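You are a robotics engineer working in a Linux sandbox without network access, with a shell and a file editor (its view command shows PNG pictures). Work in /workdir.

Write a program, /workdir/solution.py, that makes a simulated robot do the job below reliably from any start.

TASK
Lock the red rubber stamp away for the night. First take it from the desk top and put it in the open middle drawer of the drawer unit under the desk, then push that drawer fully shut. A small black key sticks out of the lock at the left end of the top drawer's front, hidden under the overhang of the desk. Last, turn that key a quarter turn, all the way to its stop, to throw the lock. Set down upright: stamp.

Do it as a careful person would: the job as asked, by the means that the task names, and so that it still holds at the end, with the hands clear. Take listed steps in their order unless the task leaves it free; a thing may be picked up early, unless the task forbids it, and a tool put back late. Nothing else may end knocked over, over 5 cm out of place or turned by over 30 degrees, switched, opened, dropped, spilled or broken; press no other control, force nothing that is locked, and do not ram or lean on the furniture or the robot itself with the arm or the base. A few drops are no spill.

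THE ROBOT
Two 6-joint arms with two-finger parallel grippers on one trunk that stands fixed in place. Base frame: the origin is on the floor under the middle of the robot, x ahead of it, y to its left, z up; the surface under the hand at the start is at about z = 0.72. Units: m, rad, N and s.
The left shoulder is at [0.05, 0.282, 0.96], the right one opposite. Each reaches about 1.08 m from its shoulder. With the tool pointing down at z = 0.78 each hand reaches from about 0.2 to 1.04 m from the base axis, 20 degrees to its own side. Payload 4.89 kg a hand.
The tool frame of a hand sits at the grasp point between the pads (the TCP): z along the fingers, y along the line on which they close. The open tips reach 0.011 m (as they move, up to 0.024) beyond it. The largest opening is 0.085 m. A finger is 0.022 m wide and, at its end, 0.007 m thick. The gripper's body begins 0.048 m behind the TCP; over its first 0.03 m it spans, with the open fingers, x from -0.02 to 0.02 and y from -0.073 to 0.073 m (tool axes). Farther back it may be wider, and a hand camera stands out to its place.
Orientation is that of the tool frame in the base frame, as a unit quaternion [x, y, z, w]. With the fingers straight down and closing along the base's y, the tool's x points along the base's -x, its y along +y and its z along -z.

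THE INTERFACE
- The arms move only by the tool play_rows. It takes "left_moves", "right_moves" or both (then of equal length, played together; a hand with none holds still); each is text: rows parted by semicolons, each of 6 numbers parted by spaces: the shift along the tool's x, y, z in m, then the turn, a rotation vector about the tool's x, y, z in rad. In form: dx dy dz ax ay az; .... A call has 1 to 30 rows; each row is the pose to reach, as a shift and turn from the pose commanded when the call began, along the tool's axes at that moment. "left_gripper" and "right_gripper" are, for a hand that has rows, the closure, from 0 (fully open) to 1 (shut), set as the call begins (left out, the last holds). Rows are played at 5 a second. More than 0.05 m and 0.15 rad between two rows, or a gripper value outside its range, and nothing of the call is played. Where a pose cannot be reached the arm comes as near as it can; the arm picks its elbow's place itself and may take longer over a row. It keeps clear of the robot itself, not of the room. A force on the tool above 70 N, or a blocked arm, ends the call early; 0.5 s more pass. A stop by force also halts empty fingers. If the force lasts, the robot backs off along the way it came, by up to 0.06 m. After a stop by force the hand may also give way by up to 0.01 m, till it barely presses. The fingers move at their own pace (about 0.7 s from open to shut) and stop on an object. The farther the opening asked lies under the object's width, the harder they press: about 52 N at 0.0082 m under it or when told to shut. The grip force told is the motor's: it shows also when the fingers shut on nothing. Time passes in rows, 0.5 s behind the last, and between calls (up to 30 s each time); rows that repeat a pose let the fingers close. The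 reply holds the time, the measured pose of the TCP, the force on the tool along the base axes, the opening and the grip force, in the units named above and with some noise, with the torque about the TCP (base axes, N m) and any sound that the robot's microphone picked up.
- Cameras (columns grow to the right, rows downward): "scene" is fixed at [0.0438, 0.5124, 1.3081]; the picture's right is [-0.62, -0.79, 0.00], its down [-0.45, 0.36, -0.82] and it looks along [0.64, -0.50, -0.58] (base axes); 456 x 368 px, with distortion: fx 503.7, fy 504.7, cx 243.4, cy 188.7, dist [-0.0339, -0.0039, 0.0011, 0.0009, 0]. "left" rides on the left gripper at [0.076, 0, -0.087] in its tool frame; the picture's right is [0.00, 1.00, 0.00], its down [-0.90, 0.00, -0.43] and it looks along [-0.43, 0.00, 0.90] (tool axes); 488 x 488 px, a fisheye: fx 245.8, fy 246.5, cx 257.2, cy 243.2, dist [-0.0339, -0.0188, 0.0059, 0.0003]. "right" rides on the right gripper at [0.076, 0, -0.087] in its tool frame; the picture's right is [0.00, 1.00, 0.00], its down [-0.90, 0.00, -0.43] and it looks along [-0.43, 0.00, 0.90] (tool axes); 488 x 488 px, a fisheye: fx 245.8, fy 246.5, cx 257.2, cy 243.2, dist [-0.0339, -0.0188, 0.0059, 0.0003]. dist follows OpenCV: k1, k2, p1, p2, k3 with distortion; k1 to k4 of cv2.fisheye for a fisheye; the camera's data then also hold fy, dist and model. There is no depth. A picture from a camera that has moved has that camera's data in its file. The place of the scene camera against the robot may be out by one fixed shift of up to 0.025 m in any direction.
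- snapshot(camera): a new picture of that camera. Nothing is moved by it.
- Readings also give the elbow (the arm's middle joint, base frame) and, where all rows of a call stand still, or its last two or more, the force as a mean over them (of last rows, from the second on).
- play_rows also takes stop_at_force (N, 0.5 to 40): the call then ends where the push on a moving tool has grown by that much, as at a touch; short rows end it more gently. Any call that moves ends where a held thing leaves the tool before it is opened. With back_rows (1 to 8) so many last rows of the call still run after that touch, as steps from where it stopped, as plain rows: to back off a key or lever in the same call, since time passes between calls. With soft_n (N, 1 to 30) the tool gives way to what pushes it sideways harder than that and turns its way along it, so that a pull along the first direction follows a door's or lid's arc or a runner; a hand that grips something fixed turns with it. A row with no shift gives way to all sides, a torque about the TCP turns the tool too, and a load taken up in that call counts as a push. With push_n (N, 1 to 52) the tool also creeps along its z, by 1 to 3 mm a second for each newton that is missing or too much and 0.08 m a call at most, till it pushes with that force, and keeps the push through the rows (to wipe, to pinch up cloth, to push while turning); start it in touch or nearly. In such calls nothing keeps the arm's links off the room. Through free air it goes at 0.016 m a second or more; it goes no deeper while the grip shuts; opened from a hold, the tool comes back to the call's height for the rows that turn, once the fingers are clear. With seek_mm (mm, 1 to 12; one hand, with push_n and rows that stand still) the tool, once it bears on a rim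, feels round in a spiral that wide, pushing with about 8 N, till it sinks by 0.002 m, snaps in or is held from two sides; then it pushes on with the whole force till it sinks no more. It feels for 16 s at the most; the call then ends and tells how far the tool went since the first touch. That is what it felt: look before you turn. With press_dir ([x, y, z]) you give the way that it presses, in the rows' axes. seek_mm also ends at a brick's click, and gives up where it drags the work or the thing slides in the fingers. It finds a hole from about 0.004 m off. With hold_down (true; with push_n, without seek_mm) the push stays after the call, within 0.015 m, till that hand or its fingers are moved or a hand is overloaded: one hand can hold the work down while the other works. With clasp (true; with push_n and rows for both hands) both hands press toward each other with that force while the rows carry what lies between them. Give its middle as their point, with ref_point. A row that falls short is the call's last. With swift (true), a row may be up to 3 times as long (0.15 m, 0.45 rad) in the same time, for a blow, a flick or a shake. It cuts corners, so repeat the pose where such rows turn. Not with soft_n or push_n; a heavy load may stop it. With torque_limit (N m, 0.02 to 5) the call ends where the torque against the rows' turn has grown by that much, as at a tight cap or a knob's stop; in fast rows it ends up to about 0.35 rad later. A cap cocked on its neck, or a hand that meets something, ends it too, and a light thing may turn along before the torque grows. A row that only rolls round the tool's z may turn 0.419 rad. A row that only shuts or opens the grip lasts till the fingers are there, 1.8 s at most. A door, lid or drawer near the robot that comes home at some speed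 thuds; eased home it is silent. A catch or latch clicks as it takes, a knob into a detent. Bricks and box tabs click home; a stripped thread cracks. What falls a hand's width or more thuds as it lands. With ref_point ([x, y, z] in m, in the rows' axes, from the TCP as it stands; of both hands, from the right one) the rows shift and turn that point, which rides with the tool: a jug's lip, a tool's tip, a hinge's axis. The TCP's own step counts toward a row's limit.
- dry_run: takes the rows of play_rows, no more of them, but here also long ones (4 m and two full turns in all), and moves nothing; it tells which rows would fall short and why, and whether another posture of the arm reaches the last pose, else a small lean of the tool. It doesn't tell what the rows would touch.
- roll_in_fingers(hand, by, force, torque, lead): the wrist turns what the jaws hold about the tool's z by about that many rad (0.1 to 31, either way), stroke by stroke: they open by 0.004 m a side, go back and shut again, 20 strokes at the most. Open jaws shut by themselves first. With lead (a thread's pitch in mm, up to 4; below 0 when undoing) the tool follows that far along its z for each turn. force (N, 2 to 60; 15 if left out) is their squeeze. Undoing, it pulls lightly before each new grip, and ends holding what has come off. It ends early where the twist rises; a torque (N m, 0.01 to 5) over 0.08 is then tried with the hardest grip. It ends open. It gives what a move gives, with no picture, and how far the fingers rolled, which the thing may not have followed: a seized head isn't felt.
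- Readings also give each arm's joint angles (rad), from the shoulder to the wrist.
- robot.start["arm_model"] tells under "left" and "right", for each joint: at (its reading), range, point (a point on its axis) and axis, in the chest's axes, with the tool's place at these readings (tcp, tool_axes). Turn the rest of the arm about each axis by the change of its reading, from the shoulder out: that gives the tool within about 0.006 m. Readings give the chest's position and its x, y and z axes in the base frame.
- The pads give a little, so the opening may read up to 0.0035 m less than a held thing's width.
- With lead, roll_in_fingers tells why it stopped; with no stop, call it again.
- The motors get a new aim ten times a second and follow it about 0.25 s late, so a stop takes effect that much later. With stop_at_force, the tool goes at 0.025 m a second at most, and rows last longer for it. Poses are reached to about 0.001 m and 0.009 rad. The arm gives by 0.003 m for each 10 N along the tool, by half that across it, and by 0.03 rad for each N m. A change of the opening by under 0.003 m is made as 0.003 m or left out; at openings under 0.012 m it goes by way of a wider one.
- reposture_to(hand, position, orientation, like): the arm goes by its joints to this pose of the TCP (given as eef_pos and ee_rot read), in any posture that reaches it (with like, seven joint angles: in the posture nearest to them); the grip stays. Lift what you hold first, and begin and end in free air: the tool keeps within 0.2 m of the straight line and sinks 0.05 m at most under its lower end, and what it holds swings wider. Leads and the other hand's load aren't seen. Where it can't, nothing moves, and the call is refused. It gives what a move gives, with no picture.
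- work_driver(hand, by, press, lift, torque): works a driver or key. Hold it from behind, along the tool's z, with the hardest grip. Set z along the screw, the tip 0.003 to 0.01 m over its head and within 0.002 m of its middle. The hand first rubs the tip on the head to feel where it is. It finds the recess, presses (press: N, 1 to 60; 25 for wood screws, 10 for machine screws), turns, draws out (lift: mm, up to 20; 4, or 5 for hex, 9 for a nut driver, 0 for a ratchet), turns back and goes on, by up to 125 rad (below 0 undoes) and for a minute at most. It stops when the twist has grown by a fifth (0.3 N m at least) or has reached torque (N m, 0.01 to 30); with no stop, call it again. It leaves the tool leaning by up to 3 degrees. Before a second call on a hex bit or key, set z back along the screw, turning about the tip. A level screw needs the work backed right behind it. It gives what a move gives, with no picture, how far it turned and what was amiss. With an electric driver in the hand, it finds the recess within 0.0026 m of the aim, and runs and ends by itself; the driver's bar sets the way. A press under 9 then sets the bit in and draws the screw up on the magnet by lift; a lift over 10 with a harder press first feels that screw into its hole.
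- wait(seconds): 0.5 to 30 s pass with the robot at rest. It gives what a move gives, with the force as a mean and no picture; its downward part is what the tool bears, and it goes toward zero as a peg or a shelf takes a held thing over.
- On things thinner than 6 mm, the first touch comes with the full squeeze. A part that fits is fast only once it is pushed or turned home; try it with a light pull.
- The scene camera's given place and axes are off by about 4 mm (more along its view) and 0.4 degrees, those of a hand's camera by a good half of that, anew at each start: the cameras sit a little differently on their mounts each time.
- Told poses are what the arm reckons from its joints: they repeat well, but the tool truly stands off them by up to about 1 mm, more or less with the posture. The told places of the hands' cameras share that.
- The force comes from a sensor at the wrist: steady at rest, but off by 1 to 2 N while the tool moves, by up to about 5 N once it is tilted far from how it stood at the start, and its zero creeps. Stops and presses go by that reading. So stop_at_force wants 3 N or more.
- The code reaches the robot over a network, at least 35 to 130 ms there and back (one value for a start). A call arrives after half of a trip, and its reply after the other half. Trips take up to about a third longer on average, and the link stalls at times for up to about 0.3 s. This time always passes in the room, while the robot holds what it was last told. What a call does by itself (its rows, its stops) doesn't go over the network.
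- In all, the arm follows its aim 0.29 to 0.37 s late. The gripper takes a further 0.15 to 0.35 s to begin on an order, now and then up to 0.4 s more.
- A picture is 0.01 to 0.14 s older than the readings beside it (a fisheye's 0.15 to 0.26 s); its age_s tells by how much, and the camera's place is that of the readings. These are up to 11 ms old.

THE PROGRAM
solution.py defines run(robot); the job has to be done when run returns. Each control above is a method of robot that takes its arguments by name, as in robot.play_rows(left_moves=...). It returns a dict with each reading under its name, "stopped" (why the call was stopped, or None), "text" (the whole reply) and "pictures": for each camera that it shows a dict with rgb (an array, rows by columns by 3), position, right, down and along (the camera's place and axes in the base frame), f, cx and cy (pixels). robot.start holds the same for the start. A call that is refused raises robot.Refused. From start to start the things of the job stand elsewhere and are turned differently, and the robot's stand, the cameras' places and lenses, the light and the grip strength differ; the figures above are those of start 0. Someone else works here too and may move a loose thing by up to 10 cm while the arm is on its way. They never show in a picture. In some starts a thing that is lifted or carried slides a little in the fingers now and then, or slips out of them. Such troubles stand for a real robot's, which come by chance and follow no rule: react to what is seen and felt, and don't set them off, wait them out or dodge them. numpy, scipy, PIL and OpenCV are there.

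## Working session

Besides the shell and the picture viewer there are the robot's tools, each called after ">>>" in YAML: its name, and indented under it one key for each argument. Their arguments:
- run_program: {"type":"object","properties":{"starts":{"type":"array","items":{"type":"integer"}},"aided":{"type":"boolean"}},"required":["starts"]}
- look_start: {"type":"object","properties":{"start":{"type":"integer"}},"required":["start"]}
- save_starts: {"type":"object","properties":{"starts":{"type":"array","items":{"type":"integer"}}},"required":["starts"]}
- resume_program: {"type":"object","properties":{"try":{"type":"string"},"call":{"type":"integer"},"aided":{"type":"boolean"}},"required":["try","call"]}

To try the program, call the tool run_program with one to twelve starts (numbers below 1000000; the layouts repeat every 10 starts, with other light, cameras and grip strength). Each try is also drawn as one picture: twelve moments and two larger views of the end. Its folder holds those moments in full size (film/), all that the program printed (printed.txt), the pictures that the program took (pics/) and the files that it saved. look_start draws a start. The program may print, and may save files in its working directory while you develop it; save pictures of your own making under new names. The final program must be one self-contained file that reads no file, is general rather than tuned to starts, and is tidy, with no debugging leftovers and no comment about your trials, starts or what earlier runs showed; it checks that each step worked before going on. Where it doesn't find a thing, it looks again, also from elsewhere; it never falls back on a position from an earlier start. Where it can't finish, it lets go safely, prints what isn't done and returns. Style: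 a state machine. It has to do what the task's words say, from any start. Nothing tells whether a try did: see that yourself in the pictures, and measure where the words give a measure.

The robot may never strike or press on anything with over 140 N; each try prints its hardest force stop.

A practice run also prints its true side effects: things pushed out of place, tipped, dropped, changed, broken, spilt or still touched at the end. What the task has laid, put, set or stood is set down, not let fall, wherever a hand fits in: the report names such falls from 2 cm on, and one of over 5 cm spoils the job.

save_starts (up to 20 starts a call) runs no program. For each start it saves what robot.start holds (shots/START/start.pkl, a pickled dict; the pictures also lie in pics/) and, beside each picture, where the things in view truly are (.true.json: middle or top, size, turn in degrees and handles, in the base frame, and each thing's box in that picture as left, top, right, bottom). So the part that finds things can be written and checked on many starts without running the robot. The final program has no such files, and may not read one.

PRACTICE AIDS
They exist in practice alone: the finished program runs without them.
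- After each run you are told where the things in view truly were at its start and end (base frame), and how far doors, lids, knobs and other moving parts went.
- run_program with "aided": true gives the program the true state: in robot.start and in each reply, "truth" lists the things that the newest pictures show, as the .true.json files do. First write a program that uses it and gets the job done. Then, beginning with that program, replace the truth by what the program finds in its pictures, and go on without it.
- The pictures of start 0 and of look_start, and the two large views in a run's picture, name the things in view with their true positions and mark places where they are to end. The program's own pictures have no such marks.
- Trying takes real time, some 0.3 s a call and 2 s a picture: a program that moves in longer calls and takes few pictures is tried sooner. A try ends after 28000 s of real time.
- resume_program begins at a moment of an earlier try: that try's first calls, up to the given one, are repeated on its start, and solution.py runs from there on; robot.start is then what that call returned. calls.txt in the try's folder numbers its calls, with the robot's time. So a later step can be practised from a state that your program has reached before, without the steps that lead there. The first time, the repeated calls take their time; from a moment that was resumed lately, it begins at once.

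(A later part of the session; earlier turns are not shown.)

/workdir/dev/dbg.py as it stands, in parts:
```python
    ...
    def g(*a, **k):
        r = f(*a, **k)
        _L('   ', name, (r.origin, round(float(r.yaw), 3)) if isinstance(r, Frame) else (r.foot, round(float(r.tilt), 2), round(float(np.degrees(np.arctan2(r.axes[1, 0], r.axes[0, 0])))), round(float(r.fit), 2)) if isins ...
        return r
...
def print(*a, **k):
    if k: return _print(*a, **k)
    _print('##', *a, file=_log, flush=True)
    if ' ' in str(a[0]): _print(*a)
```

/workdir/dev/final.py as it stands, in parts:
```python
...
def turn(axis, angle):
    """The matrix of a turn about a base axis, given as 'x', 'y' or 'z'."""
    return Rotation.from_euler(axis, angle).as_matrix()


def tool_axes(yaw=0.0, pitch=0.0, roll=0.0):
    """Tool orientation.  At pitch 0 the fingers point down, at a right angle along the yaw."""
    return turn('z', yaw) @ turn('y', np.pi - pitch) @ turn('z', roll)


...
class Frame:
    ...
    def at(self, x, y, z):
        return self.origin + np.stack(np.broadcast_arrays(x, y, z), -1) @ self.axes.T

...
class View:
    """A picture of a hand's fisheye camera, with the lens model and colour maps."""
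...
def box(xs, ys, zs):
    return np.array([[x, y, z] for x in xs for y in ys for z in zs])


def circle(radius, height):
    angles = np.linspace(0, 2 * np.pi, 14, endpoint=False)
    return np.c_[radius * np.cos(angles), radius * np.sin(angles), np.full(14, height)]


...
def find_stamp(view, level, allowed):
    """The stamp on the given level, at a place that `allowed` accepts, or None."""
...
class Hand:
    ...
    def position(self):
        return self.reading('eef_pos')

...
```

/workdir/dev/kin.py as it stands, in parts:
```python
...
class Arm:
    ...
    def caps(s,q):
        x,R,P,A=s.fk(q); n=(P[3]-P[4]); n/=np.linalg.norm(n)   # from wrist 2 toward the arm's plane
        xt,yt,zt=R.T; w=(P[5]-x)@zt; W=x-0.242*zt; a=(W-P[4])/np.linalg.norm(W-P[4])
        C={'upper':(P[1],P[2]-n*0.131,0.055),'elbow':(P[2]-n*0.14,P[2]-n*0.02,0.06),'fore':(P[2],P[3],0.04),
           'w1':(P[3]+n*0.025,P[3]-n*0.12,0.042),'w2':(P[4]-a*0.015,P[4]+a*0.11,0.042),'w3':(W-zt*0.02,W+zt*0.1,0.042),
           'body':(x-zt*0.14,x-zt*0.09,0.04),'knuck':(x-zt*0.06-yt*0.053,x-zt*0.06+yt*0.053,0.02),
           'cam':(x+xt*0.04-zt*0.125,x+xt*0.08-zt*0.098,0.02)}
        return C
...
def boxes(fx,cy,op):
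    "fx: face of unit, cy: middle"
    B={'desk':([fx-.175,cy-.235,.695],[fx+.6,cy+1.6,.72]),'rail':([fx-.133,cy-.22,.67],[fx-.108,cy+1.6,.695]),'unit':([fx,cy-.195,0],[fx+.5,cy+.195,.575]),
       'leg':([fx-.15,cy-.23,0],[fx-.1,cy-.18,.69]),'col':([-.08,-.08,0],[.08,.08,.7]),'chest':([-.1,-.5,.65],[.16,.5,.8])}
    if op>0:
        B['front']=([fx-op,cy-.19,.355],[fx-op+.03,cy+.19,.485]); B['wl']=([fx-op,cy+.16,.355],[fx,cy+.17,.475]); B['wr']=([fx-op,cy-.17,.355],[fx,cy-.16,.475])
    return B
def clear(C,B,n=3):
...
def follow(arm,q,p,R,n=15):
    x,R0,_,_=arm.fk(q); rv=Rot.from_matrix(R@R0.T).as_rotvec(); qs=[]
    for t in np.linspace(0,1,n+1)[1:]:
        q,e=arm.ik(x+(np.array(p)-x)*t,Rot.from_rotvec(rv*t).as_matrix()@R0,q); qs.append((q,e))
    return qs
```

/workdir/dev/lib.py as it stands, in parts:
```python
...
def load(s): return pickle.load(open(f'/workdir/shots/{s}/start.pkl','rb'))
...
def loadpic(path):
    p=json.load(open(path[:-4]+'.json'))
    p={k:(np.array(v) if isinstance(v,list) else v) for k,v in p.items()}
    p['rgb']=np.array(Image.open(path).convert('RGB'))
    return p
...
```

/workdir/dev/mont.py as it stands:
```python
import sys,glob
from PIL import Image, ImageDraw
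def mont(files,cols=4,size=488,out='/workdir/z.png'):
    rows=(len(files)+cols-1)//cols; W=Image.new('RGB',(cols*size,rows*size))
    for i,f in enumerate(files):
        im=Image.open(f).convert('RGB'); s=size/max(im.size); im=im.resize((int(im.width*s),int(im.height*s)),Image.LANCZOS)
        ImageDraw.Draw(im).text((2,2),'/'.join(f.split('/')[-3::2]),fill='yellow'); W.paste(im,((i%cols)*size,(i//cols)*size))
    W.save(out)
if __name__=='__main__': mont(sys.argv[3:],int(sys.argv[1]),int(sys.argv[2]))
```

```bash
cd /workdir && cat dev/kin.py && cat dev/t10.py && cat dev/lib.py && cat dev/rep2.py && cat dev/ex4.py | head -40; python3 -c "
import pickle
s=pickle.load(open('shots/0/start.pkl','rb'))
for j in s['arm_model']['left']['joints'] if 'joints' in s['arm_model']['left'] else s['arm_model']['left'].items(): print(j)
"
```

```text
import numpy as np
from scipy.spatial.transform import Rotation as Rot
from lib import load
class Arm:
    def __init__(s,m):
        I=[0,1,3,4,5,6]; s.at=np.array(m['at'])[I]; s.ax=np.array(m['axis'])[I]; s.ax/=np.linalg.norm(s.ax,axis=1)[:,None]
        s.pt=np.array(m['point'])[I]+[0,0,.96]; s.rng=np.array(m['range'])[I]; s.tcp=np.array(m['tcp'])+[0,0,.96]
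        s.R0=Rot.from_matrix(np.array(m['tool_axes']).T).as_matrix()
    def fk(s,q):
        R=np.eye(3); t=np.zeros(3); P=[];A=[]
        for i in range(6):
            P.append(R@s.pt[i]+t); A.append(R@s.ax[i])
            r=Rot.from_rotvec(s.ax[i]*(q[i]-s.at[i])).as_matrix()
            t=t+R@(s.pt[i]-r@s.pt[i]); R=R@r
        return R@s.tcp+t,R@s.R0,np.array(P),np.array(A)
    def ik(s,p,R,q):
        q=np.array(q,float)
        for _ in range(60):
            x,Rc,P,A=s.fk(q); e=np.r_[p-x,Rot.from_matrix(R@Rc.T).as_rotvec()]
            if np.linalg.norm(e)<1e-5: break
            J=np.vstack([np.cross(A,x-P).T,A.T]); d=np.linalg.solve(J.T@J+1e-5*np.eye(6),J.T@e)
            q=np.clip(q+d*min(1,0.3/abs(d).max()),s.rng[:,0],s.rng[:,1])
        return q,np.linalg.norm(e)
    def caps(s,q):
        x,R,P,A=s.fk(q); n=(P[3]-P[4]); n/=np.linalg.norm(n)   # from wrist 2 toward the arm's plane
        xt,yt,zt=R.T; w=(P[5]-x)@zt; W=x-0.242*zt; a=(W-P[4])/np.linalg.norm(W-P[4])
        C={'upper':(P[1],P[2]-n*0.131,0.055),'elbow':(P[2]-n*0.14,P[2]-n*0.02,0.06),'fore':(P[2],P[3],0.04),
           'w1':(P[3]+n*0.025,P[3]-n*0.12,0.042),'w2':(P[4]-a*0.015,P[4]+a*0.11,0.042),'w3':(W-zt*0.02,W+zt*0.1,0.042),
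           'body':(x-zt*0.14,x-zt*0.09,0.04),'knuck':(x-zt*0.06-yt*0.053,x-zt*0.06+yt*0.053,0.02),
           'cam':(x+xt*0.04-zt*0.125,x+xt*0.08-zt*0.098,0.02)}
        return C
def tool(pitch,yaw=0,roll=0):
    "pitch: 0 down, 90 ahead; degrees"
    D=np.diag([-1.,1,-1])
    return (Rot.from_euler('z',yaw,degrees=True)*Rot.from_euler('y',-pitch,degrees=True)).as_matrix()@D@Rot.from_euler('z',roll,degrees=True).as_matrix()
def boxes(fx,cy,op):
    "fx: face of unit, cy: middle"
    B={'desk':([fx-.175,cy-.235,.695],[fx+.6,cy+1.6,.72]),'rail':([fx-.133,cy-.22,.67],[fx-.108,cy+1.6,.695]),'unit':([fx,cy-.195,0],[fx+.5,cy+.195,.575]),
       'leg':([fx-.15,cy-.23,0],[fx-.1,cy-.18,.69]),'col':([-.08,-.08,0],[.08,.08,.7]),'chest':([-.1,-.5,.65],[.16,.5,.8])}
    if op>0:
        B['front']=([fx-op,cy-.19,.355],[fx-op+.03,cy+.19,.485]); B['wl']=([fx-op,cy+.16,.355],[fx,cy+.17,.475]); B['wr']=([fx-op,cy-.17,.355],[fx,cy-.16,.475])
    return B
def clear(C,B,n=3):
    out=[]
    for k,(a,b,r) in C.items():
        X=a+np.linspace(0,1,25)[:,None]*(b-a)
        for j,(lo,hi) in B.items():
            if j=='chest' and k=='upper': continue
            d=np.linalg.norm(np.maximum(np.maximum(np.array(lo)-X,X-np.array(hi)),0),axis=1).min()-r
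            out.append((round(float(d),3),k,j))
    return sorted(out)[:n]
st=load(0); L=Arm(st['arm_model']['left']); Rr=Arm(st['arm_model']['right'])
def follow(arm,q,p,R,n=15):
    x,R0,_,_=arm.fk(q); rv=Rot.from_matrix(R@R0.T).as_rotvec(); qs=[]
    for t in np.linspace(0,1,n+1)[1:]:
        q,e=arm.ik(x+(np.array(p)-x)*t,Rot.from_rotvec(rv*t).as_matrix()@R0,q); qs.append((q,e))
    return qs
import glob,re,numpy as np
from lib import loadpic
import final as F
from scipy.optimize import minimize
data=[]
for d in sorted(glob.glob('../runs/011_start*')):
    t=open(d+'/log.txt').read(); fs=sorted(glob.glob(d+'/pics/*left.png'))
    for f in fs[-12:-9]+fs[-6:-5]:
        v=F.View(loadpic(f)); lv=.72 if v.position[2]>.8 else .367
        S=F.find_stamp(v,lv,lambda p:np.linalg.norm(p[:2]-v.position[:2])<.2)
        if S and S.tilt<.1 and (lv<.5 or v.position[2]>.89): data.append((v,S,F.stamp_scorer(v,S.point(.016))))
print(len(data),np.mean([d[1].fit for d in data]))
def sc(p):
    F.BLOCK=F.box((-p[0],p[0]),(-p[1],p[1]),(p[2],p[3])); P=((p[4],p[3]),(p[4],p[5]),(p[6],p[7]),(p[8],.067))
    F.STEM=np.vstack([F.circle(*r) for r in P[:2]]); F.KNOB=np.vstack([F.circle(*r) for r in P[1:]])
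    return np.mean([s(S.foot+[p[9],0,0],S.axes) for v,S,s in data])
p,f=F.climb(sc,[.027,.017,.002,.023,.006,.043,.0138,.055,.0115,0],[.001]*10,900); print(np.round(p*1e3,1),f)
import numpy as np, json, pickle, cv2
from PIL import Image
def load(s): return pickle.load(open(f'/workdir/shots/{s}/start.pkl','rb'))
def truth(s):
    T={}
    for c in ['scene','left','right']:
        for t in json.load(open(f'/workdir/shots/{s}/pics/000_{c}.true.json'))['things']: T.setdefault(t['name'],t)
    return T
def loadpic(path):
    p=json.load(open(path[:-4]+'.json'))
    p={k:(np.array(v) if isinstance(v,list) else v) for k,v in p.items()}
    p['rgb']=np.array(Image.open(path).convert('RGB'))
    return p
def axes(p):
    R=np.array([p['right'],p['down'],p['along']],float).T
    u,_,v=np.linalg.svd(R); return u@v
def project(p,X):
    X=np.asarray(X,float); c=(X-p['position'])@axes(p); d=p['dist']
    if p['model']=='fisheye':
        r=np.hypot(c[...,0],c[...,1]); t=np.arctan2(r,c[...,2]); t2=t*t
        s=t*(1+t2*(d[0]+t2*(d[1]+t2*(d[2]+t2*d[3]))))/np.maximum(r,1e-9)
        x,y=c[...,0]*s,c[...,1]*s
    else:
        a,b=c[...,0]/c[...,2],c[...,1]/c[...,2]; r=a*a+b*b; k=1+r*(d[0]+r*(d[1]+r*d[4]))
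        x=a*k+2*d[2]*a*b+d[3]*(r+2*a*a); y=b*k+d[2]*(r+2*b*b)+2*d[3]*a*b
    return np.stack([p['f']*x+p['cx'],p['fy']*y+p['cy']],-1)
def rays(p,uv):
    uv=np.asarray(uv,float); x=(uv[...,0]-p['cx'])/p['f']; y=(uv[...,1]-p['cy'])/p['fy']; d=p['dist']
    if p['model']=='fisheye':
        r=np.hypot(x,y); t=r.copy()
        for _ in range(12):
            t2=t*t; t=r/(1+t2*(d[0]+t2*(d[1]+t2*(d[2]+t2*d[3]))))
        s=np.sin(t)/np.maximum(r,1e-9); c=np.stack([x*s,y*s,np.cos(t)],-1)
    else:
        a,b=x.copy(),y.copy()
        for _ in range(8):
            r=a*a+b*b; k=1+r*(d[0]+r*(d[1]+r*d[4]))
            a,b=(x-2*d[2]*a*b-d[3]*(r+2*a*a))/k,(y-d[2]*(r+2*b*b)-2*d[3]*a*b)/k
        c=np.stack([a,b,np.ones_like(a)],-1); c/=np.linalg.norm(c,axis=-1,keepdims=True)
    return c@axes(p).T
def hit(p,uv,axis,val):
    r=rays(p,uv); return p['position']+r*((val-p['position'][axis])/r[...,axis])[...,None]
def plane(p,o,u,v,nu,nv):
    X=np.asarray(o,float)+np.arange(nu)[None,:,None]*np.asarray(u,float)+np.arange(nv)[:,None,None]*np.asarray(v,float)
    m=project(p,X).astype(np.float32)
    return cv2.remap(p['rgb'],m[...,0],m[...,1],cv2.INTER_CUBIC)
import sys,glob,re
for d in sorted(glob.glob(f'/workdir/runs/{sys.argv[1]}_start*'),key=lambda d:int(d.split('start')[-1])):
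    t=open(d+'/log.txt').read(); o=[]
    a=t.rfind('## pick_up'); b=t.find('## check_stamp')
    for m in re.finditer(r'l \[([^\]]*)\].* w ([0-9.]+) .*\(\[([^\]]*)\], ([-0-9.]+), ([0-9.]+)\)',t[a:b]):
        p=[float(v) for v in m[1].split()]; c=[float(v) for v in m[3].split(',')]
        o.append(f'{(p[2]-c[2])*1e3:.0f}/{m[5]}')
        if len(o)==1: o.insert(0,f'off {(c[0]-p[0])*1e3:.0f},{(c[1]-p[1])*1e3:.0f}')
    e=re.findall(r'\(\[([^\]]*)\], ([-0-9.]+), ([0-9.]+)\)',t)
    print(d.split('start')[-1],' '.join(o),'| end',e[-1] if e else '','| fits',re.findall(r'find_stamp (?:.*, )?([0-9.]+|None)',t),[m[:4] for m in re.findall(r'find_key \[.* ([0-9.]+) *\]',t)])

def run(robot):
    h=Hand(robot,'left'); fx=.708; K=np.array([fx,-.037,.517])
    h.grip(.65)
    h.move(K-[.06,0,0],tool_axes(0,np.pi/2,np.pi))
    for i in range(11):
        if not h.shift(np.array([.002,0,0]),step=.001): break
    for tilt,gap,cl in ((6,.047,1.0),(10,.047,.92)):
        t=np.radians(tilt); A=tool_axes(0,np.pi/2+t,np.pi); c=K-[.028,0,0]
        h.move(c-A[:,2]*.05,A); _L('##',tilt,gap,cl)
        if not h.head_for(c-A[:,2]*(gap-.028),A,step=.005,stop_at_force=5): continue
        aim=h.position; h.grip(1.0); h.shift(h.position-aim)
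        if cl<1: h.grip(cl)
        for a,sw in ((.5,.05),(.5,.05),(.42,.05),(.45,.015)):
            if not h.shift(np.zeros(3),a*h.axes[:,2],swing=sw,torque_limit=.4): break
        _L('roll',np.degrees(np.arctan2(-h.axes[1,0],h.axes[2,0])))
        for a,sw in ((-.7,.05),(-.7,.05),(-.45,.015)):
            if not h.shift(np.zeros(3),a*h.axes[:,2],swing=sw,torque_limit=.4): break
        h.grip(.65); h.shift(-.03*h.axes[:,2])
('at', [0.07418, 0.46042, 0.0, 1.46451, 1.92527, 1.57027, 0.0747])
('range', [[-2.96706, 2.96706], [-1.65806, 1.95477], [0.0, 0.0], [0.03491, 2.86234], [-1.15192, 4.76475], [-2.96706, 2.96706], [-3.05433, 3.05433]])
('point', [[0.06, 0.42, 0.0], [0.0498, 0.2824, 0.0], [0.0498, 0.2824, 0.0], [0.2478, 0.399, 0.3808], [0.6145, 0.3718, 0.2448], [0.605, 0.2452, 0.2448], [0.7048, 0.2377, 0.1449]])
('axis', [[0.0, 0.0, -1.0], [0.074, 0.9973, 0.0], [0.0, 0.0, 0.0], [0.074, 0.9973, 0.0], [-0.074, -0.9973, 0.0], [0.9973, -0.074, 0.0005], [-0.0004, 0.0005, 1.0]])
('slides', [False, False, False, False, False, False, False])
('tcp', [0.7049, 0.2376, 0.0028])
('tool_axes', [[-1.0, -0.0005, -0.0004], [-0.0005, 1.0, -0.0005], [0.0004, -0.0005, -1.0]])
```

```bash
cd /workdir && cat runs/011_start28/log.txt | cut -c1-220 | head -90; ls runs/011_start28 runs/011_start28/pics | head -60
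```

```text
## make_room
   1.3 r [ 0.4994 -0.4195  1.0004] [0. 0. 0.] F [-0.2  0.2  0.3] T [-0.03 -0.03 -0.01] w 0.0853 0.0   [([0.63, -0.139, 0.753], 41.0, 0), 0.34, 0.0]
## survey
   3.4 l [ 0.46   -0.0298  0.92  ] [ 0.  -0.1  0.1] F [ 0.4  0.  -0.2] T [0.   0.07 0.  ] w 0.0853 0.1   [([0.63, -0.139, 0.753], 41.0, 0), 0.34, 0.0]
    find_desk_edge (array([ 0.5395, -0.0302,  0.    ]), -0.0)
    find_drawer (array([ 0.3695, -0.2082,  0.    ]), -0.0)
   5.4 l [ 0.4493 -0.1488  0.8192] [-0.1  0.   0.1] F [-0.1 -0.5  0. ] T [0.07 0.   0.01] w 0.0853 0.0   [([0.63, -0.139, 0.753], 41.0, 0), 0.34, 0.0]
    find_desk_edge (array([ 0.5381, -0.1491,  0.    ]), -0.0)
    find_drawer (array([ 0.3701, -0.2011,  0.    ]), -0.0)
   7.7 l [ 0.4496 -0.1479  0.931 ] [0.  0.  0.1] F [-0.6  0.  -0.6] T [ 0.  -0.1  0. ] w 0.0853 0.1   [([0.63, -0.139, 0.753], 41.0, 0), 0.34, 0.0]
    find_free_place [ 0.4551 -0.1201  0.367 ]
## search_stamp
  10.1 l [ 0.6776 -0.0001  0.929 ] [ 0.1  0.2 -0.3] F [-0.9 -0.9 -0.3] T [ 0.11 -0.14 -0.01] w 0.0853 0.0   [([0.63, -0.139, 0.753], 41.0, 0), 0.34, 0.0]
    find_stamp (array([ 0.6325, -0.1425,  0.72  ]), 0.0, 42, 0.76)
## hover
  12.3 l [ 0.632  -0.1428  0.8694] [ 0.  -0.2  0. ] F [-0.7  0.  -0.2] T [ 0.01 -0.08  0.  ] w 0.0853 0.1   [([0.63, -0.139, 0.753], 41.0, 0), 0.34, 0.0]
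    find_stamp (array([ 0.6317, -0.1422,  0.72  ]), 0.0, 41, 0.83)
## reach_down
  15.6 l [ 0.6322 -0.1423  0.8205] [ 0.  -0.2  0. ] F [ 0.3 -0.4  0.7] T [0.07 0.05 0.02] w 0.0853 0.2   [([0.63, -0.139, 0.753], 41.0, 0), 0.34, 0.0]
    find_stamp (array([ 0.633 , -0.1406,  0.72  ]), 0.0, 38, 0.86)
  18.7 l [ 0.6328 -0.1404  0.7767] [ 0.  -0.1  0. ] F [-0.3 -0.5  0.3] T [ 0.07 -0.05  0.  ] w 0.0853 0.2   [([0.63, -0.139, 0.753], 41.0, 0), 0.34, 0.0]
    find_stamp (array([ 0.6329, -0.1406,  0.72  ]), 0.0, 40, 0.82)
## pick_up
  21.8 l [ 0.6327 -0.1405  0.777 ] [ 0.  -0.1  0. ] F [ 0.1 -0.6  0.7] T [ 0.11 -0.01 -0.01] w 0.0272 49.7   [([0.63, -0.14, 0.754], 42.0, 0), 0.34, 0.0]
  23.3 l [ 0.6326 -0.1407  0.7966] [ 0.  -0.1  0. ] F [ 0.5 -0.4 -0.7] T [ 0.06  0.07 -0.01] w 0.0272 49.9   [([0.63, -0.14, 0.773], 42.0, 0), 0.34, 0.0]
    overlap 0.97469085
  24.7 l [ 0.6184 -0.1196  0.7971] [ 0.  -0.2  0. ] F [ 0.1 -0.5 -0.3] T [0.07 0.   0.  ] w 0.0272 49.6   [([0.616, -0.119, 0.774], 42.0, 0), 0.34, 0.0]
    overlap 0.96343297
## carry
  27.6 l [ 0.4554 -0.1195  0.7977] [-0.2  0.1  0. ] F [ 0.7 -1.  -0.6] T [0.15 0.09 0.  ] w 0.0272 50.0   [([0.452, -0.119, 0.774], 42.0, 0), 0.34, 0.0]
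  31.9 l [ 0.4565 -0.1209  0.4638] [-0.1 -0.2  0. ] F [-0.6 -0.1 -0.2] T [ 0.02 -0.08  0.  ] w 0.0272 49.8   [([0.454, -0.121, 0.44], 42.0, 0), 0.34, 0.0]
## set_down
  37.1 l [ 0.4556 -0.1208  0.4246] [-0.1 -0.2  0. ] F [-0.6 -0.7  1. ] T [ 0.14 -0.06  0.  ] w 0.0272 49.7  ): the force on the tool changed by as much as  [([0.453, -0.121, 0.401], 42.0, 0), 0.34, 0.0]
  39.1 l [ 0.455  -0.1205  0.4245] [-0.1 -0.2  0. ] F [-0.3 -0.7  0.1] T [ 0.11 -0.05  0.  ] w 0.0515 0.0   [([0.452, -0.12, 0.401], 42.0, 0), 0.34, 0.0]
## check_stamp
  41.6 l [ 0.455  -0.1204  0.5675] [-0.1 -0.3  0. ] F [-0.3 -0.2 -0.8] T [ 0.03 -0.04 -0.03] w 0.0515 0.1   [([0.452, -0.12, 0.401], 42.0, 0), 0.34, 0.0]
    find_stamp (array([ 0.4546, -0.1227,  0.367 ]), 0.0, 39, 0.79)
## face_drawer
  44.3 l [ 0.4549 -0.1204  0.5673] [-0.1 -0.2  0. ] F [-0.3 -0.1 -0.7] T [ 0.02 -0.04 -0.02] w 0.0 37.0   [([0.452, -0.12, 0.401], 42.0, 0), 0.34, 0.0]
  46.0 l [ 0.3355 -0.0908  0.5631] [-0.2  0.   0. ] F [ 0.3 -0.1 -0.3] T [0.03 0.03 0.01] w 0.0 36.9   [([0.452, -0.12, 0.401], 42.0, 0), 0.34, 0.0]
  51.6 l [ 0.335  -0.0913  0.4495] [ 0.2  0.3 -0. ] F [-0.1 -0.2  0.7] T [ 0.02 -0.02 -0.01] w 0.0 37.1   [([0.452, -0.12, 0.401], 42.0, 0), 0.34, 0.0]
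## push_drawer
  53.5 l [ 0.3577 -0.0914  0.4497] [ 0.  -0.5  0.1] F [-3.1 -1.7 -0.3] T [ 0.13 -0.16 -0.04] w 0.0 39.6   [([0.454, -0.12, 0.401], 42.0, 0), 0.3381, 0.0]
  58.3 l [ 0.448  -0.0908  0.4506] [  0.2 -27.5   0.1] F [-2.7 -1.9  0.2] T [0.08 0.05 0.01] w 0.0 39.7   [([0.55, -0.12, 0.401], 42.0, 0), 0.2418, 0.0]
  64.3 l [ 0.5684 -0.0908  0.45  ] [ -0.4 -55.7  -0.1] F [-2.4 -1.7 -1.1] T [ 0.1  -0.01  0.07] w 0.0 37.1   [([0.676, -0.12, 0.401], 42.0, 0), 0.1164, 0.0]
  68.8 l [ 0.6574 -0.091   0.4493] [  0.1 -61.   -0.1] F [-1.7 -1.2 -1.2] T [ 0.03  0.06 -0.02] w 0.0 37.2   [([0.766, -0.12, 0.401], 42.0, 0), 0.0267, 0.0]
  73.1 l [ 0.6843 -0.0914  0.4498] [ -0.  -61.   -0.1] F [-1.   0.2 -1.1] T [ 0.01  0.   -0.03] w 0.0 37.2 click ): the force on the tool changed by as much as  [([0.799, -0.12, 0.401], 42.0, 0), -0.0, 0.0]
## turn_wrist
  75.3 l [0.508  0.0489 0.4808] [  0.1 -61.   -0.1] F [ 0.7 -0.6 -0.7] T [0.07 0.03 0.04] w 0.0 36.9   [([0.799, -0.12, 0.401], 42.0, 0), -0.0, 0.0]
  77.2 l [0.508  0.0489 0.4807] [  0.1 -61.   -0.1] F [ 0.4 -0.9 -1. ] T [ 0.1  -0.01  0.08] w 0.03 0.1   [([0.799, -0.12, 0.401], 42.0, 0), -0.0, 0.0]
## search_key
  84.2 l [ 0.5776 -0.0382  0.5166] [ 127.2   -0.5 -127.2] F [ 0.2  0.2 -1.7] T [ 0.04 -0.11 -0.04] w 0.03 0.1   [([0.799, -0.12, 0.401], 42.0, 0), -0.0, 0.0]
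    find_key [0.1649 0.5185 0.0355 0.764 ]
## aim_at_key
  88.3 l [ 0.6221 -0.0366  0.5094] [ 76.4 -76.1 -64.5] F [ 1.1 -0.3 -1.4] T [ 0.03 -0.12  0.03] w 0.03 0.1   [([0.799, -0.12, 0.401], 42.0, 0), -0.0, 0.0]
    find_key [ 0.161   0.518  -0.0172  0.6531]
  92.3 l [ 0.6229 -0.0364  0.5091] [-137.2    0.2  116.3] F [ 1.1 -0.1 -2.2] T [ 0.04 -0.22  0.  ] w 0.03 0.1   [([0.799, -0.12, 0.401], 42.0, 0), -0.0, 0.0]
    find_key [0.1645 0.5174 3.1477 0.7174]
  96.2 l [ 0.6228 -0.0361  0.5087] [-76.1 -76.6  64.4] F [ 1.1  0.3 -2.2] T [ 0.05 -0.22 -0.05] w 0.03 0.2   [([0.799, -0.12, 0.401], 42.0, 0), -0.0, 0.0]
    find_key [0.1641 0.5157 0.0435 0.6048]
## grip_key
 100.2 l [ 0.6232 -0.0385  0.5077] [ 137.5   -0.4 -116.1] F [ 1.2 -0.3 -2. ] T [ 0.04 -0.19  0.02] w 0.03 0.2   [([0.799, -0.12, 0.401], 42.0, 0), -0.0, 0.0]
 102.8 l [ 0.6622 -0.0383  0.5136] [ 137.5   -0.2 -116.1] F [ 0.7 -0.5 -2.2] T [ 0.02 -0.21  0.05] w 0.03 0.1   [([0.799, -0.12, 0.401], 42.0, 0), -0.0, 0.0]
 104.9 l [ 0.662  -0.0373  0.5136] [ 136.9   -0.2 -116.9] F [ 1.7  2.2 -2.1] T [ 0.03 -0.84  0.08] w 0.006 48.6   [([0.799, -0.12, 0.401], 42.0, 0), -0.0, 0.0]
 106.0 l [ 0.662  -0.0373  0.5136] [ 136.8    0.  -117. ] F [ 1.7 -0.6 -2.4] T [-0.04  0.42  0.08] w 0.006 49.8   [([0.799, -0.12, 0.401], 42.0, 0), -0.0, 0.0]
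## turn_key
 112.9 l [ 0.6624 -0.0368  0.5139] [ 83.1 -69.7 -70.2] F [ 1.3  2.4 -0.6] T [-0.12  0.1  -0.69] w 0.0073 49.8   [([0.799, -0.12, 0.401], 42.0, 0), -0.0, 80.9]
 116.3 l [ 0.6624 -0.037   0.5141] [ 75.4 -74.9 -64.5] F [ 0.7 -0.9 -1. ] T [-0.09  0.17  0.16] w 0.0073 49.9  ): the torque grew by the amount asked; the com [([0.799, -0.12, 0.401], 42.0, 0), -0.0, 90.0]
 118.2 l [ 0.6624 -0.0369  0.5139] [ 75.8 -75.5 -64.1] F [ 0.6 -0.1 -1.6] T [ 0.04 -0.13  0.  ] w 0.0295 0.0   [([0.799, -0.12, 0.401], 42.0, 0), -0.0, 90.0]
 120.2 l [ 0.6233 -0.0369  0.5081] [ 75.8 -75.5 -64.1] F [ 1.1 -1.  -1.7] T [ 0.03 -0.13  0.14] w 0.0295 0.1   [([0.799, -0.12, 0.401], 42.0, 0), -0.0, 90.0]
## check_key
 123.9 l [ 0.6226 -0.0386  0.5067] [ 137.1    0.2 -116.4] F [ 1.4 -0.1 -2. ] T [ 0.06 -0.2   0.  ] w 0.0295 0.1   [([0.799, -0.12, 0.401], 42.0, 0), -0.0, 90.0]
    find_key [0.1645 0.5181 1.704  0.6542]
## withdraw
 125.7 l [ 0.5224 -0.0381  0.5075] [ 137.1    0.  -116.4] F [ 1.7 -0.7 -2. ] T [ 0.05 -0.21  0.08] w 0.0295 0.1   [([0.799, -0.12, 0.401], 42.0, 0), -0.0, 90.0]
## The stamp is locked away.
runs/011_start28:
calls.txt
film
film.png
log.txt
pics
printed.txt
solution.py

runs/011_start28/pics:
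000_left.json
000_left.png
000_right.json
000_right.png
000_scene.json
000_scene.png
003_left.json
003_left.png
006_left.json
006_left.png
009_left.json
009_left.png
012_left.json
012_left.png
014_left.json
014_left.png
017_left.json
017_left.png
019_left.json
019_left.png
021_left.json
021_left.png
024_left.json
024_left.png
032_left.json
032_left.png
051_left.json
051_left.png
054_left.json
054_left.png
056_left.json
056_left.png
059_left.json
059_left.png
072_left.json
072_left.png
```

```bash
cd /workdir/dev && cat > t11.py <<'E'
from kin import *
import final as F
q0=L.at.copy()
for fx,cy in ((.708,-.2),(.708,-.1),(.808,-.15)):
  B=boxes(fx,cy,.34); B={k:v for k,v in B.items() if k in('desk','rail','chest','col')}
  for y in (-.1,.1):
    row=[]
    for x in (-.13,-.085,-.06,-.04,-.02,0,.03,.06,.1):
        best=None
        for lean in range(0,50,2):
            p=np.array([fx-.17+x,cy+y,.395]); A=F.turn('y',-np.radians(lean))@F.tool_axes(0)
            q=follow(L,q0,[fx-.29,cy,.9],F.tool_axes(),6)[-1][0]
            q,e=follow(L,q,p,A,6)[-1]
            C=L.caps(q); C.pop('cam'); c=clear(C,B,1)[0]
            if c[0]>.02 and e<1e-3: best=(lean,c[1]); break
        row.append((x,best))
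    print(fx,cy,y,row)
# standing up
for fx,cy in ((.708,-.2),(.708,-.1),(.808,-.15),(.808,-.1)):
  B=boxes(fx,cy,.34)
  for hd in (-90,90):
    q=follow(L,q0,[fx-.09,cy+.1,.87],F.tool_axes(),6)[-1][0]; o=[]
    for pt,z in ((0,.87),(-45,.87),(-45,.748),(-45,.82),(45,.82),(45,.775),(45,.87)):
        q,e=follow(L,q,[fx-.09,cy+.1,z],F.tool_axes(np.radians(hd),np.radians(pt)),8)[-1]
        o.append((round(e,3),clear(L.caps(q),B,1)[0],round(q[5],2)))
    print(fx,cy,hd,o[2],o[5])
E
python3 t11.py
```

```text
0.708 -0.2 -0.1 [(-0.13, (0, 'w1')), (-0.085, (2, 'w1')), (-0.06, (4, 'w1')), (-0.04, (8, 'fore')), (-0.02, (10, 'elbow')), (0, None), (0.03, None), (0.06, None), (0.1, None)]
0.708 -0.2 0.1 [(-0.13, (0, 'w1')), (-0.085, (0, 'w1')), (-0.06, (0, 'fore')), (-0.04, (4, 'fore')), (-0.02, (8, 'fore')), (0, (12, 'fore')), (0.03, (18, 'fore')), (0.06, (24, 'fore')), (0.1, (32, 'fore'))]
0.708 -0.1 -0.1 [(-0.13, (0, 'w1')), (-0.085, (0, 'w1')), (-0.06, (2, 'fore')), (-0.04, (6, 'fore')), (-0.02, (10, 'fore')), (0, (14, 'fore')), (0.03, (20, 'fore')), (0.06, (24, 'fore')), (0.1, (30, 'fore'))]
0.708 -0.1 0.1 [(-0.13, (0, 'w1')), (-0.085, (0, 'w3')), (-0.06, (0, 'w3')), (-0.04, (4, 'w3')), (-0.02, (8, 'w3')), (0, (12, 'w3')), (0.03, (18, 'w3')), (0.06, (22, 'fore')), (0.1, (32, 'fore'))]
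0.808 -0.15 -0.1 [(-0.13, (0, 'w1')), (-0.085, (0, 'w1')), (-0.06, (0, 'w1')), (-0.04, (4, 'w3')), (-0.02, (8, 'w3')), (0, (16, 'elbow')), (0.03, None), (0.06, None), (0.1, None)]
0.808 -0.15 0.1 [(-0.13, (0, 'w2')), (-0.085, (0, 'w3')), (-0.06, (0, 'w3')), (-0.04, (4, 'w3')), (-0.02, (8, 'w3')), (0, (12, 'w3')), (0.03, (18, 'w3')), (0.06, (22, 'w3')), (0.1, (26, 'w2'))]
0.708 -0.2 -90 (np.float64(0.0), (0.05, 'knuck', 'desk'), np.float64(-0.66)) (np.float64(0.0), (0.048, 'cam', 'desk'), np.float64(-1.09))
0.708 -0.2 90 (np.float64(0.0), (0.05, 'knuck', 'desk'), np.float64(2.05)) (np.float64(0.0), (0.048, 'cam', 'desk'), np.float64(2.48))
0.708 -0.1 -90 (np.float64(0.0), (0.05, 'knuck', 'desk'), np.float64(-0.75)) (np.float64(0.0), (0.048, 'cam', 'desk'), np.float64(-1.29))
0.708 -0.1 90 (np.float64(0.0), (0.05, 'knuck', 'desk'), np.float64(1.85)) (np.float64(0.0), (0.048, 'cam', 'desk'), np.float64(2.39))
0.808 -0.15 -90 (np.float64(2.623), (-0.017, 'cam', 'desk'), np.float64(-0.78)) (np.float64(1.798), (0.144, 'w3', 'chest'), np.float64(-1.24))
0.808 -0.15 90 (np.float64(0.0), (0.05, 'knuck', 'desk'), np.float64(1.9)) (np.float64(0.403), (0.05, 'cam', 'desk'), np.float64(2.37))
0.808 -0.1 -90 (np.float64(0.0), (0.05, 'knuck', 'desk'), np.float64(-0.82)) (np.float64(0.0), (0.048, 'cam', 'desk'), np.float64(-1.33))
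0.808 -0.1 90 (np.float64(0.0), (0.05, 'knuck', 'desk'), np.float64(1.81)) (np.float64(0.0), (0.048, 'cam', 'desk'), np.float64(2.32))
```

```bash
cd /workdir/dev && cp p1.py p1_old.py && cp p3.py p3_old.py && cat > t12.py <<'E'
import glob,re,sys,numpy as np,json
from lib import loadpic
import final as F
from multiprocessing import Pool
def model(hl,hw,z0,z1,prof):
    F.BLOCK_TOP=z1
    F.BLOCK=F.box((-hl,hl),(-hw,hw),(z0,z1)); P=((prof[0][0],z1),)+prof
    F.STEM=np.vstack([F.circle(*r) for r in P[:2]]); F.KNOB=np.vstack([F.circle(*r) for r in P[1:]])
M={'old':(.027,.017,.002,.023,((.006,.043),(.0138,.055),(.0115,.067))),
   'opt':(.026,.0162,.0065,.0191,((.0042,.050),(.013,.0525),(.0093,.067))),
   'mid':(.0265,.0165,.005,.020,((.005,.046),(.0135,.054),(.010,.067)))}
data=[]
for d in sorted(glob.glob('../runs/011_start*')):
    t=open(d+'/log.txt').read().split('\n'); fs=sorted(glob.glob(d+'/pics/*left.png'))[1:]
    k=0; last=None
    for l in t:
        m=re.search(r'\(\[([^\]]*)\], ([-0-9.]+), ([0-9.]+)\)',l)
        if m and not l.startswith('    '): last=[float(v) for v in m[1].split(',')]
        if l.startswith(('    find_desk_edge','    find_key','    overlap')): k+=1
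        if l.startswith('## pick_up'): k+=1
        if l.startswith('    find_stamp'):
            if 'None' not in l: data.append((fs[k],last))
            k+=1
def job(a):
    name,(f,T)=a; model(*M[name]); v=F.View(loadpic(f)); lv=.72 if v.position[2]>.8 else .367
    S=F.find_stamp(v,lv,lambda p:np.linalg.norm(p[:2]-v.position[:2])<.4)
    h=round(v.position[2]-lv-.087,2) if lv>.5 else -1
    return (h,np.nan,np.nan,0,9) if not S else (h,*((S.foot[:2]-T[:2])*1e3),S.fit,S.tilt)
with Pool(8) as p:
  for name in M:
    r=np.array(p.map(job,[(name,d) for d in data])); print(name)
    for h in np.unique(r[:,0]):
        q=r[r[:,0]==h]; g=q[np.hypot(q[:,1],q[:,2])<15]
        print(' ',h,len(q),len(g),'err',g[:,1:3].mean(0).round(1),g[:,1:3].std(0).round(1),'fit',q[:,3].min().round(2),q[:,3].mean().round(2),'lying',(q[:,4]>.3).sum())
E
nproc; time python3 t12.py
```

```text
2
old
  -1.0 12 11 err [ 0.1 -0. ] [2.  1.6] fit 0.55 0.75 lying 0
  0.06 12 12 err [ 1.8 -0.1] [2.  1.5] fit 0.7 0.8 lying 0
  0.1 15 14 err [ 1.7 -0.3] [1.6 1.5] fit 0.67 0.83 lying 1
  0.15 17 16 err [ 0.8 -0.4] [1.1 1.8] fit 0.76 0.82 lying 1
  0.21 12 11 err [ 0.6 -0.8] [2. 2.] fit 0.55 0.72 lying 1
opt
  -1.0 12 12 err [ 0.2 -0.2] [1.6 1.5] fit 0.69 0.86 lying 0
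  0.06 12 12 err [ 0.4 -0.1] [1.5 1.6] fit 0.86 0.9 lying 0
  0.1 15 15 err [-0.5 -0.6] [3.5 2.2] fit 0.83 0.91 lying 1
  0.15 17 17 err [ 0.5 -0.4] [1.2 1.6] fit 0.9 0.93 lying 0
  0.21 12 12 err [ 0.2 -0.8] [2.1 1.7] fit 0.71 0.86 lying 0
mid
  -1.0 12 12 err [ 0.3 -0.1] [1.6 1.6] fit 0.63 0.83 lying 0
  0.06 12 12 err [ 0.9 -0.1] [1.6 1.5] fit 0.82 0.88 lying 0
  0.1 15 15 err [-0.1 -0.7] [3.6 2.1] fit 0.79 0.9 lying 1
  0.15 17 17 err [ 0.7 -0.4] [1.1 1.7] fit 0.88 0.91 lying 0
  0.21 12 12 err [ 0.3 -0.9] [1.9 1.8] fit 0.65 0.83 lying 0
real	0m58.452s
user	1m53.393s
sys	0m0.968s
```

```bash
cd /workdir/dev && sed -e '/^with Pool/,$d' t12.py > t13.py && cat >> t13.py <<'E'
for d in data:
    v=F.View(loadpic(d[0]))
    if abs(v.position[2]-.72-.187)<.01:
        r=job(('opt',d))
        if r[4]>.3: print(d,r)
E
python3 t13.py
```

```text
('../runs/011_start22/pics/015_left.png', [0.754, 0.312, 0.753]) (np.float64(0.1), np.float64(-12.221570966032825), np.float64(-5.760215984269179), np.float64(0.8439841270446777), np.float64(1.5707963267948963))
```

```bash
cd /workdir && python3 dev/mont.py 3 488 runs/011_start22/pics/013_left.png runs/011_start22/pics/015_left.png runs/011_start22/pics/018_left.png; ls runs/011_start22/pics | head -40; sed -n 8,40p runs/011_start22/log.txt | cut -c1-200
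```

```text
000_left.json
000_left.png
000_right.json
000_right.png
000_scene.json
000_scene.png
004_left.json
004_left.png
006_left.json
006_left.png
010_left.json
010_left.png
012_left.json
012_left.png
015_left.json
015_left.png
018_left.json
018_left.png
020_left.json
020_left.png
023_left.json
023_left.png
025_left.json
025_left.png
028_left.json
028_left.png
030_left.json
030_left.png
033_left.json
033_left.png
041_left.json
041_left.png
060_left.json
060_left.png
063_left.json
063_left.png
065_left.json
065_left.png
068_left.json
068_left.png
    find_desk_edge (array([ 0.639 , -0.0891,  0.    ]), -0.0)
    find_drawer (array([ 0.469 , -0.1491,  0.    ]), -0.0)
   9.3 l [ 0.547  -0.0889  0.9301] [0. 0. 0.] F [ 0.2 -0.3 -0.4] T [ 0.03  0.02 -0.03] w 0.0853 0.1   [([0.723, 0.263, 0.753], -68.0, 0), 0.34]
    find_free_place [ 0.554  -0.0681  0.367 ]
## search_stamp
  11.6 l [0.7784 0.0517 0.9306] [0.  0.1 0. ] F [ 0.  -0.3  0.2] T [ 0.01 -0.01  0.  ] w 0.0853 0.0   [([0.723, 0.263, 0.753], -68.0, 0), 0.34]
    find_stamp (array([0.7251, 0.2636, 0.72  ]), 0.0, 107, 0.71)
## hover
  14.1 l [0.725  0.2636 0.8702] [ 0.1  0.  -0. ] F [ 0.7 -0.2 -0.2] T [ 0.01  0.08 -0.03] w 0.0853 0.1   [([0.723, 0.263, 0.753], -68.0, 0), 0.34]
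    find_stamp (array([0.7255, 0.2633, 0.72  ]), 0.0, 113, 0.81)
## reach_down
  17.6 l [0.7253 0.2633 0.8193] [0. 0. 0.] F [ 0.2 -0.5  0.3] T [ 0.07  0.02 -0.02] w 0.0853 0.1   [([0.754, 0.312, 0.753], -68.0, 0), 0.34]
    find_stamp (array([0.7395, 0.3054, 0.737 ]), 1.57, 112, 0.75)
## hover
  19.5 l [0.7252 0.2629 0.8705] [0. 0. 0.] F [0.4 0.  0. ] T [-0.01  0.04 -0.03] w 0.0853 0.0   [([0.754, 0.312, 0.753], -68.0, 0), 0.34]
  21.0 l [0.7901 0.327  0.8701] [0. 0. 0.] F [ 0.7 -0.5  0.1] T [ 0.06  0.08 -0.04] w 0.0853 0.0   [([0.754, 0.312, 0.753], -68.0, 0), 0.34]
    find_stamp (array([0.7553, 0.3127, 0.72  ]), 0.0, 113, 0.83)
## hover
  22.4 l [0.7555 0.312  0.8695] [0. 0. 0.] F [ 1.  -0.3  0.3] T [ 0.03  0.13 -0.03] w 0.0853 0.1   [([0.754, 0.312, 0.753], -68.0, 0), 0.34]
    find_stamp (array([0.7557, 0.3127, 0.72  ]), 0.0, 113, 0.8)
## reach_down
  25.7 l [0.7559 0.3131 0.8203] [0. 0. 0.] F [-0.4 -0.2  0.2] T [ 0.02 -0.06 -0.01] w 0.0853 0.2   [([0.754, 0.312, 0.753], -68.0, 0), 0.34]
    find_stamp (array([0.758 , 0.3138, 0.72  ]), 0.0, 112, 0.84)
  28.8 l [0.7579 0.3134 0.7771] [0. 0. 0.] F [ 0.3 -0.6  1.2] T [ 0.08  0.04 -0.02] w 0.0853 0.1   [([0.754, 0.312, 0.753], -68.0, 0), 0.34]
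    find_stamp (array([0.7558, 0.313 , 0.72  ]), 0.0, 113, 0.7)
## pick_up
  31.8 l [0.7578 0.3134 0.7771] [0. 0. 0.] F [ 0.5 -0.3  1.5] T [ 0.    0.05 -0.02] w 0.0275 46.4   [([0.754, 0.314, 0.754], -68.0, 0), 0.34]
  33.3 l [0.758  0.3135 0.797 ] [0. 0. 0.] F [ 0.2  0.1 -0.7] T [-0.03  0.   -0.03] w 0.0275 46.3   [([0.754, 0.314, 0.773], -68.0, 0), 0.34]
    overlap 0.96410054
  38.4 l [ 0.72   -0.0684  0.7968] [0. 0. 0.] F [ 0.7 -0.4 -0.1] T [ 0.05  0.07 -0.02] w 0.0275 46.8   [([0.716, -0.069, 0.773], -68.0, 0), 0.34]
    overlap 0.92806363
## carry
  41.3 l [ 0.554  -0.0686  0.7966] [0. 0. 0.] F [ 0.8  0.1 -0.1] T [-0.03  0.09  0.  ] w 0.0275 47.2   [([0.55, -0.069, 0.773], -68.0, 0), 0.34]Traceback (most recent call last):
  File "/workdir/dev/mont.py", line 9, in <module>
    if __name__=='__main__': mont(sys.argv[3:],int(sys.argv[1]),int(sys.argv[2]))
                             ~~~~^^^^^^^^^^^^^^^^^^^^^^^^^^^^^^^^^^^^^^^^^^^^^^^^
  File "/workdir/dev/mont.py", line 6, in mont
    im=Image.open(f).convert('RGB'); s=size/max(im.size); im=im.resize((int(im.width*s),int(im.height*s)),Image.LANCZOS)
       ~~~~~~~~~~^^^
    fp = builtins.open(filename, "rb")
FileNotFoundError: [Errno 2] No such file or directory: 'runs/011_start22/pics/013_left.png'
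```

View /workdir/z.png

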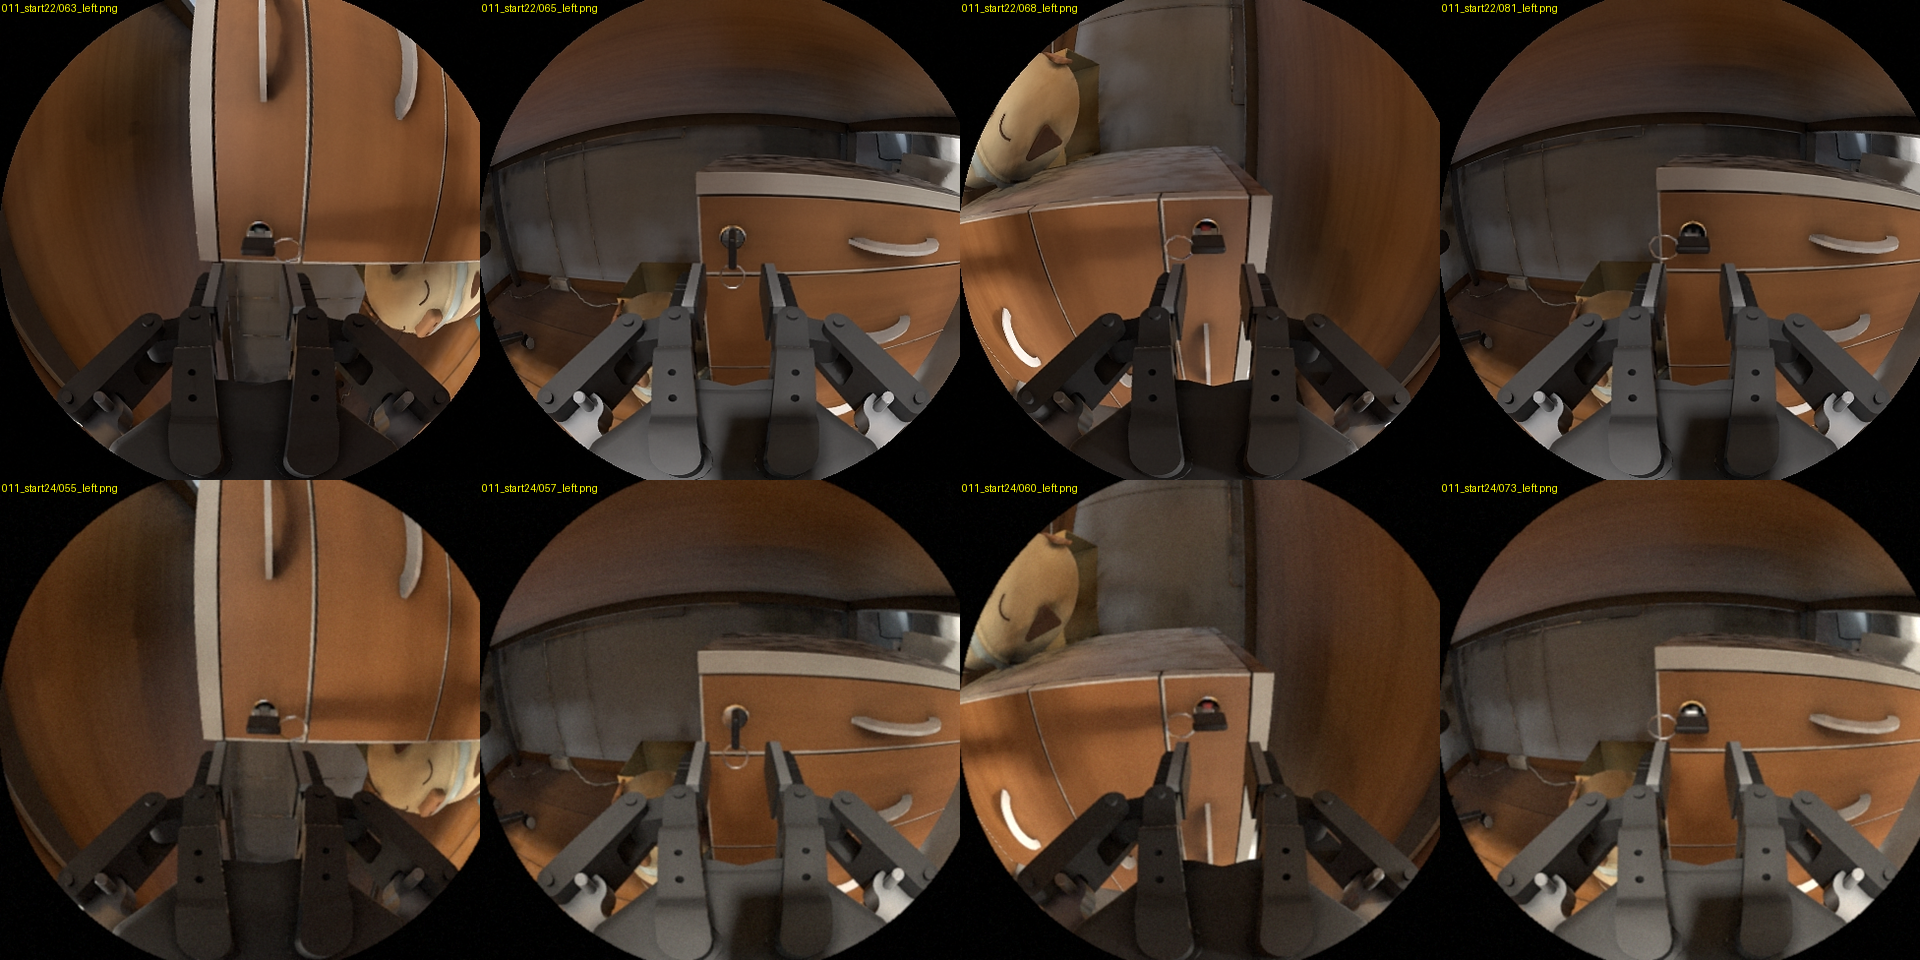

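```bash
cd /workdir && python3 dev/mont.py 3 488 runs/011_start22/pics/010_left.png runs/011_start22/pics/015_left.png runs/011_start22/pics/018_left.png
```

```text
(no output)
```

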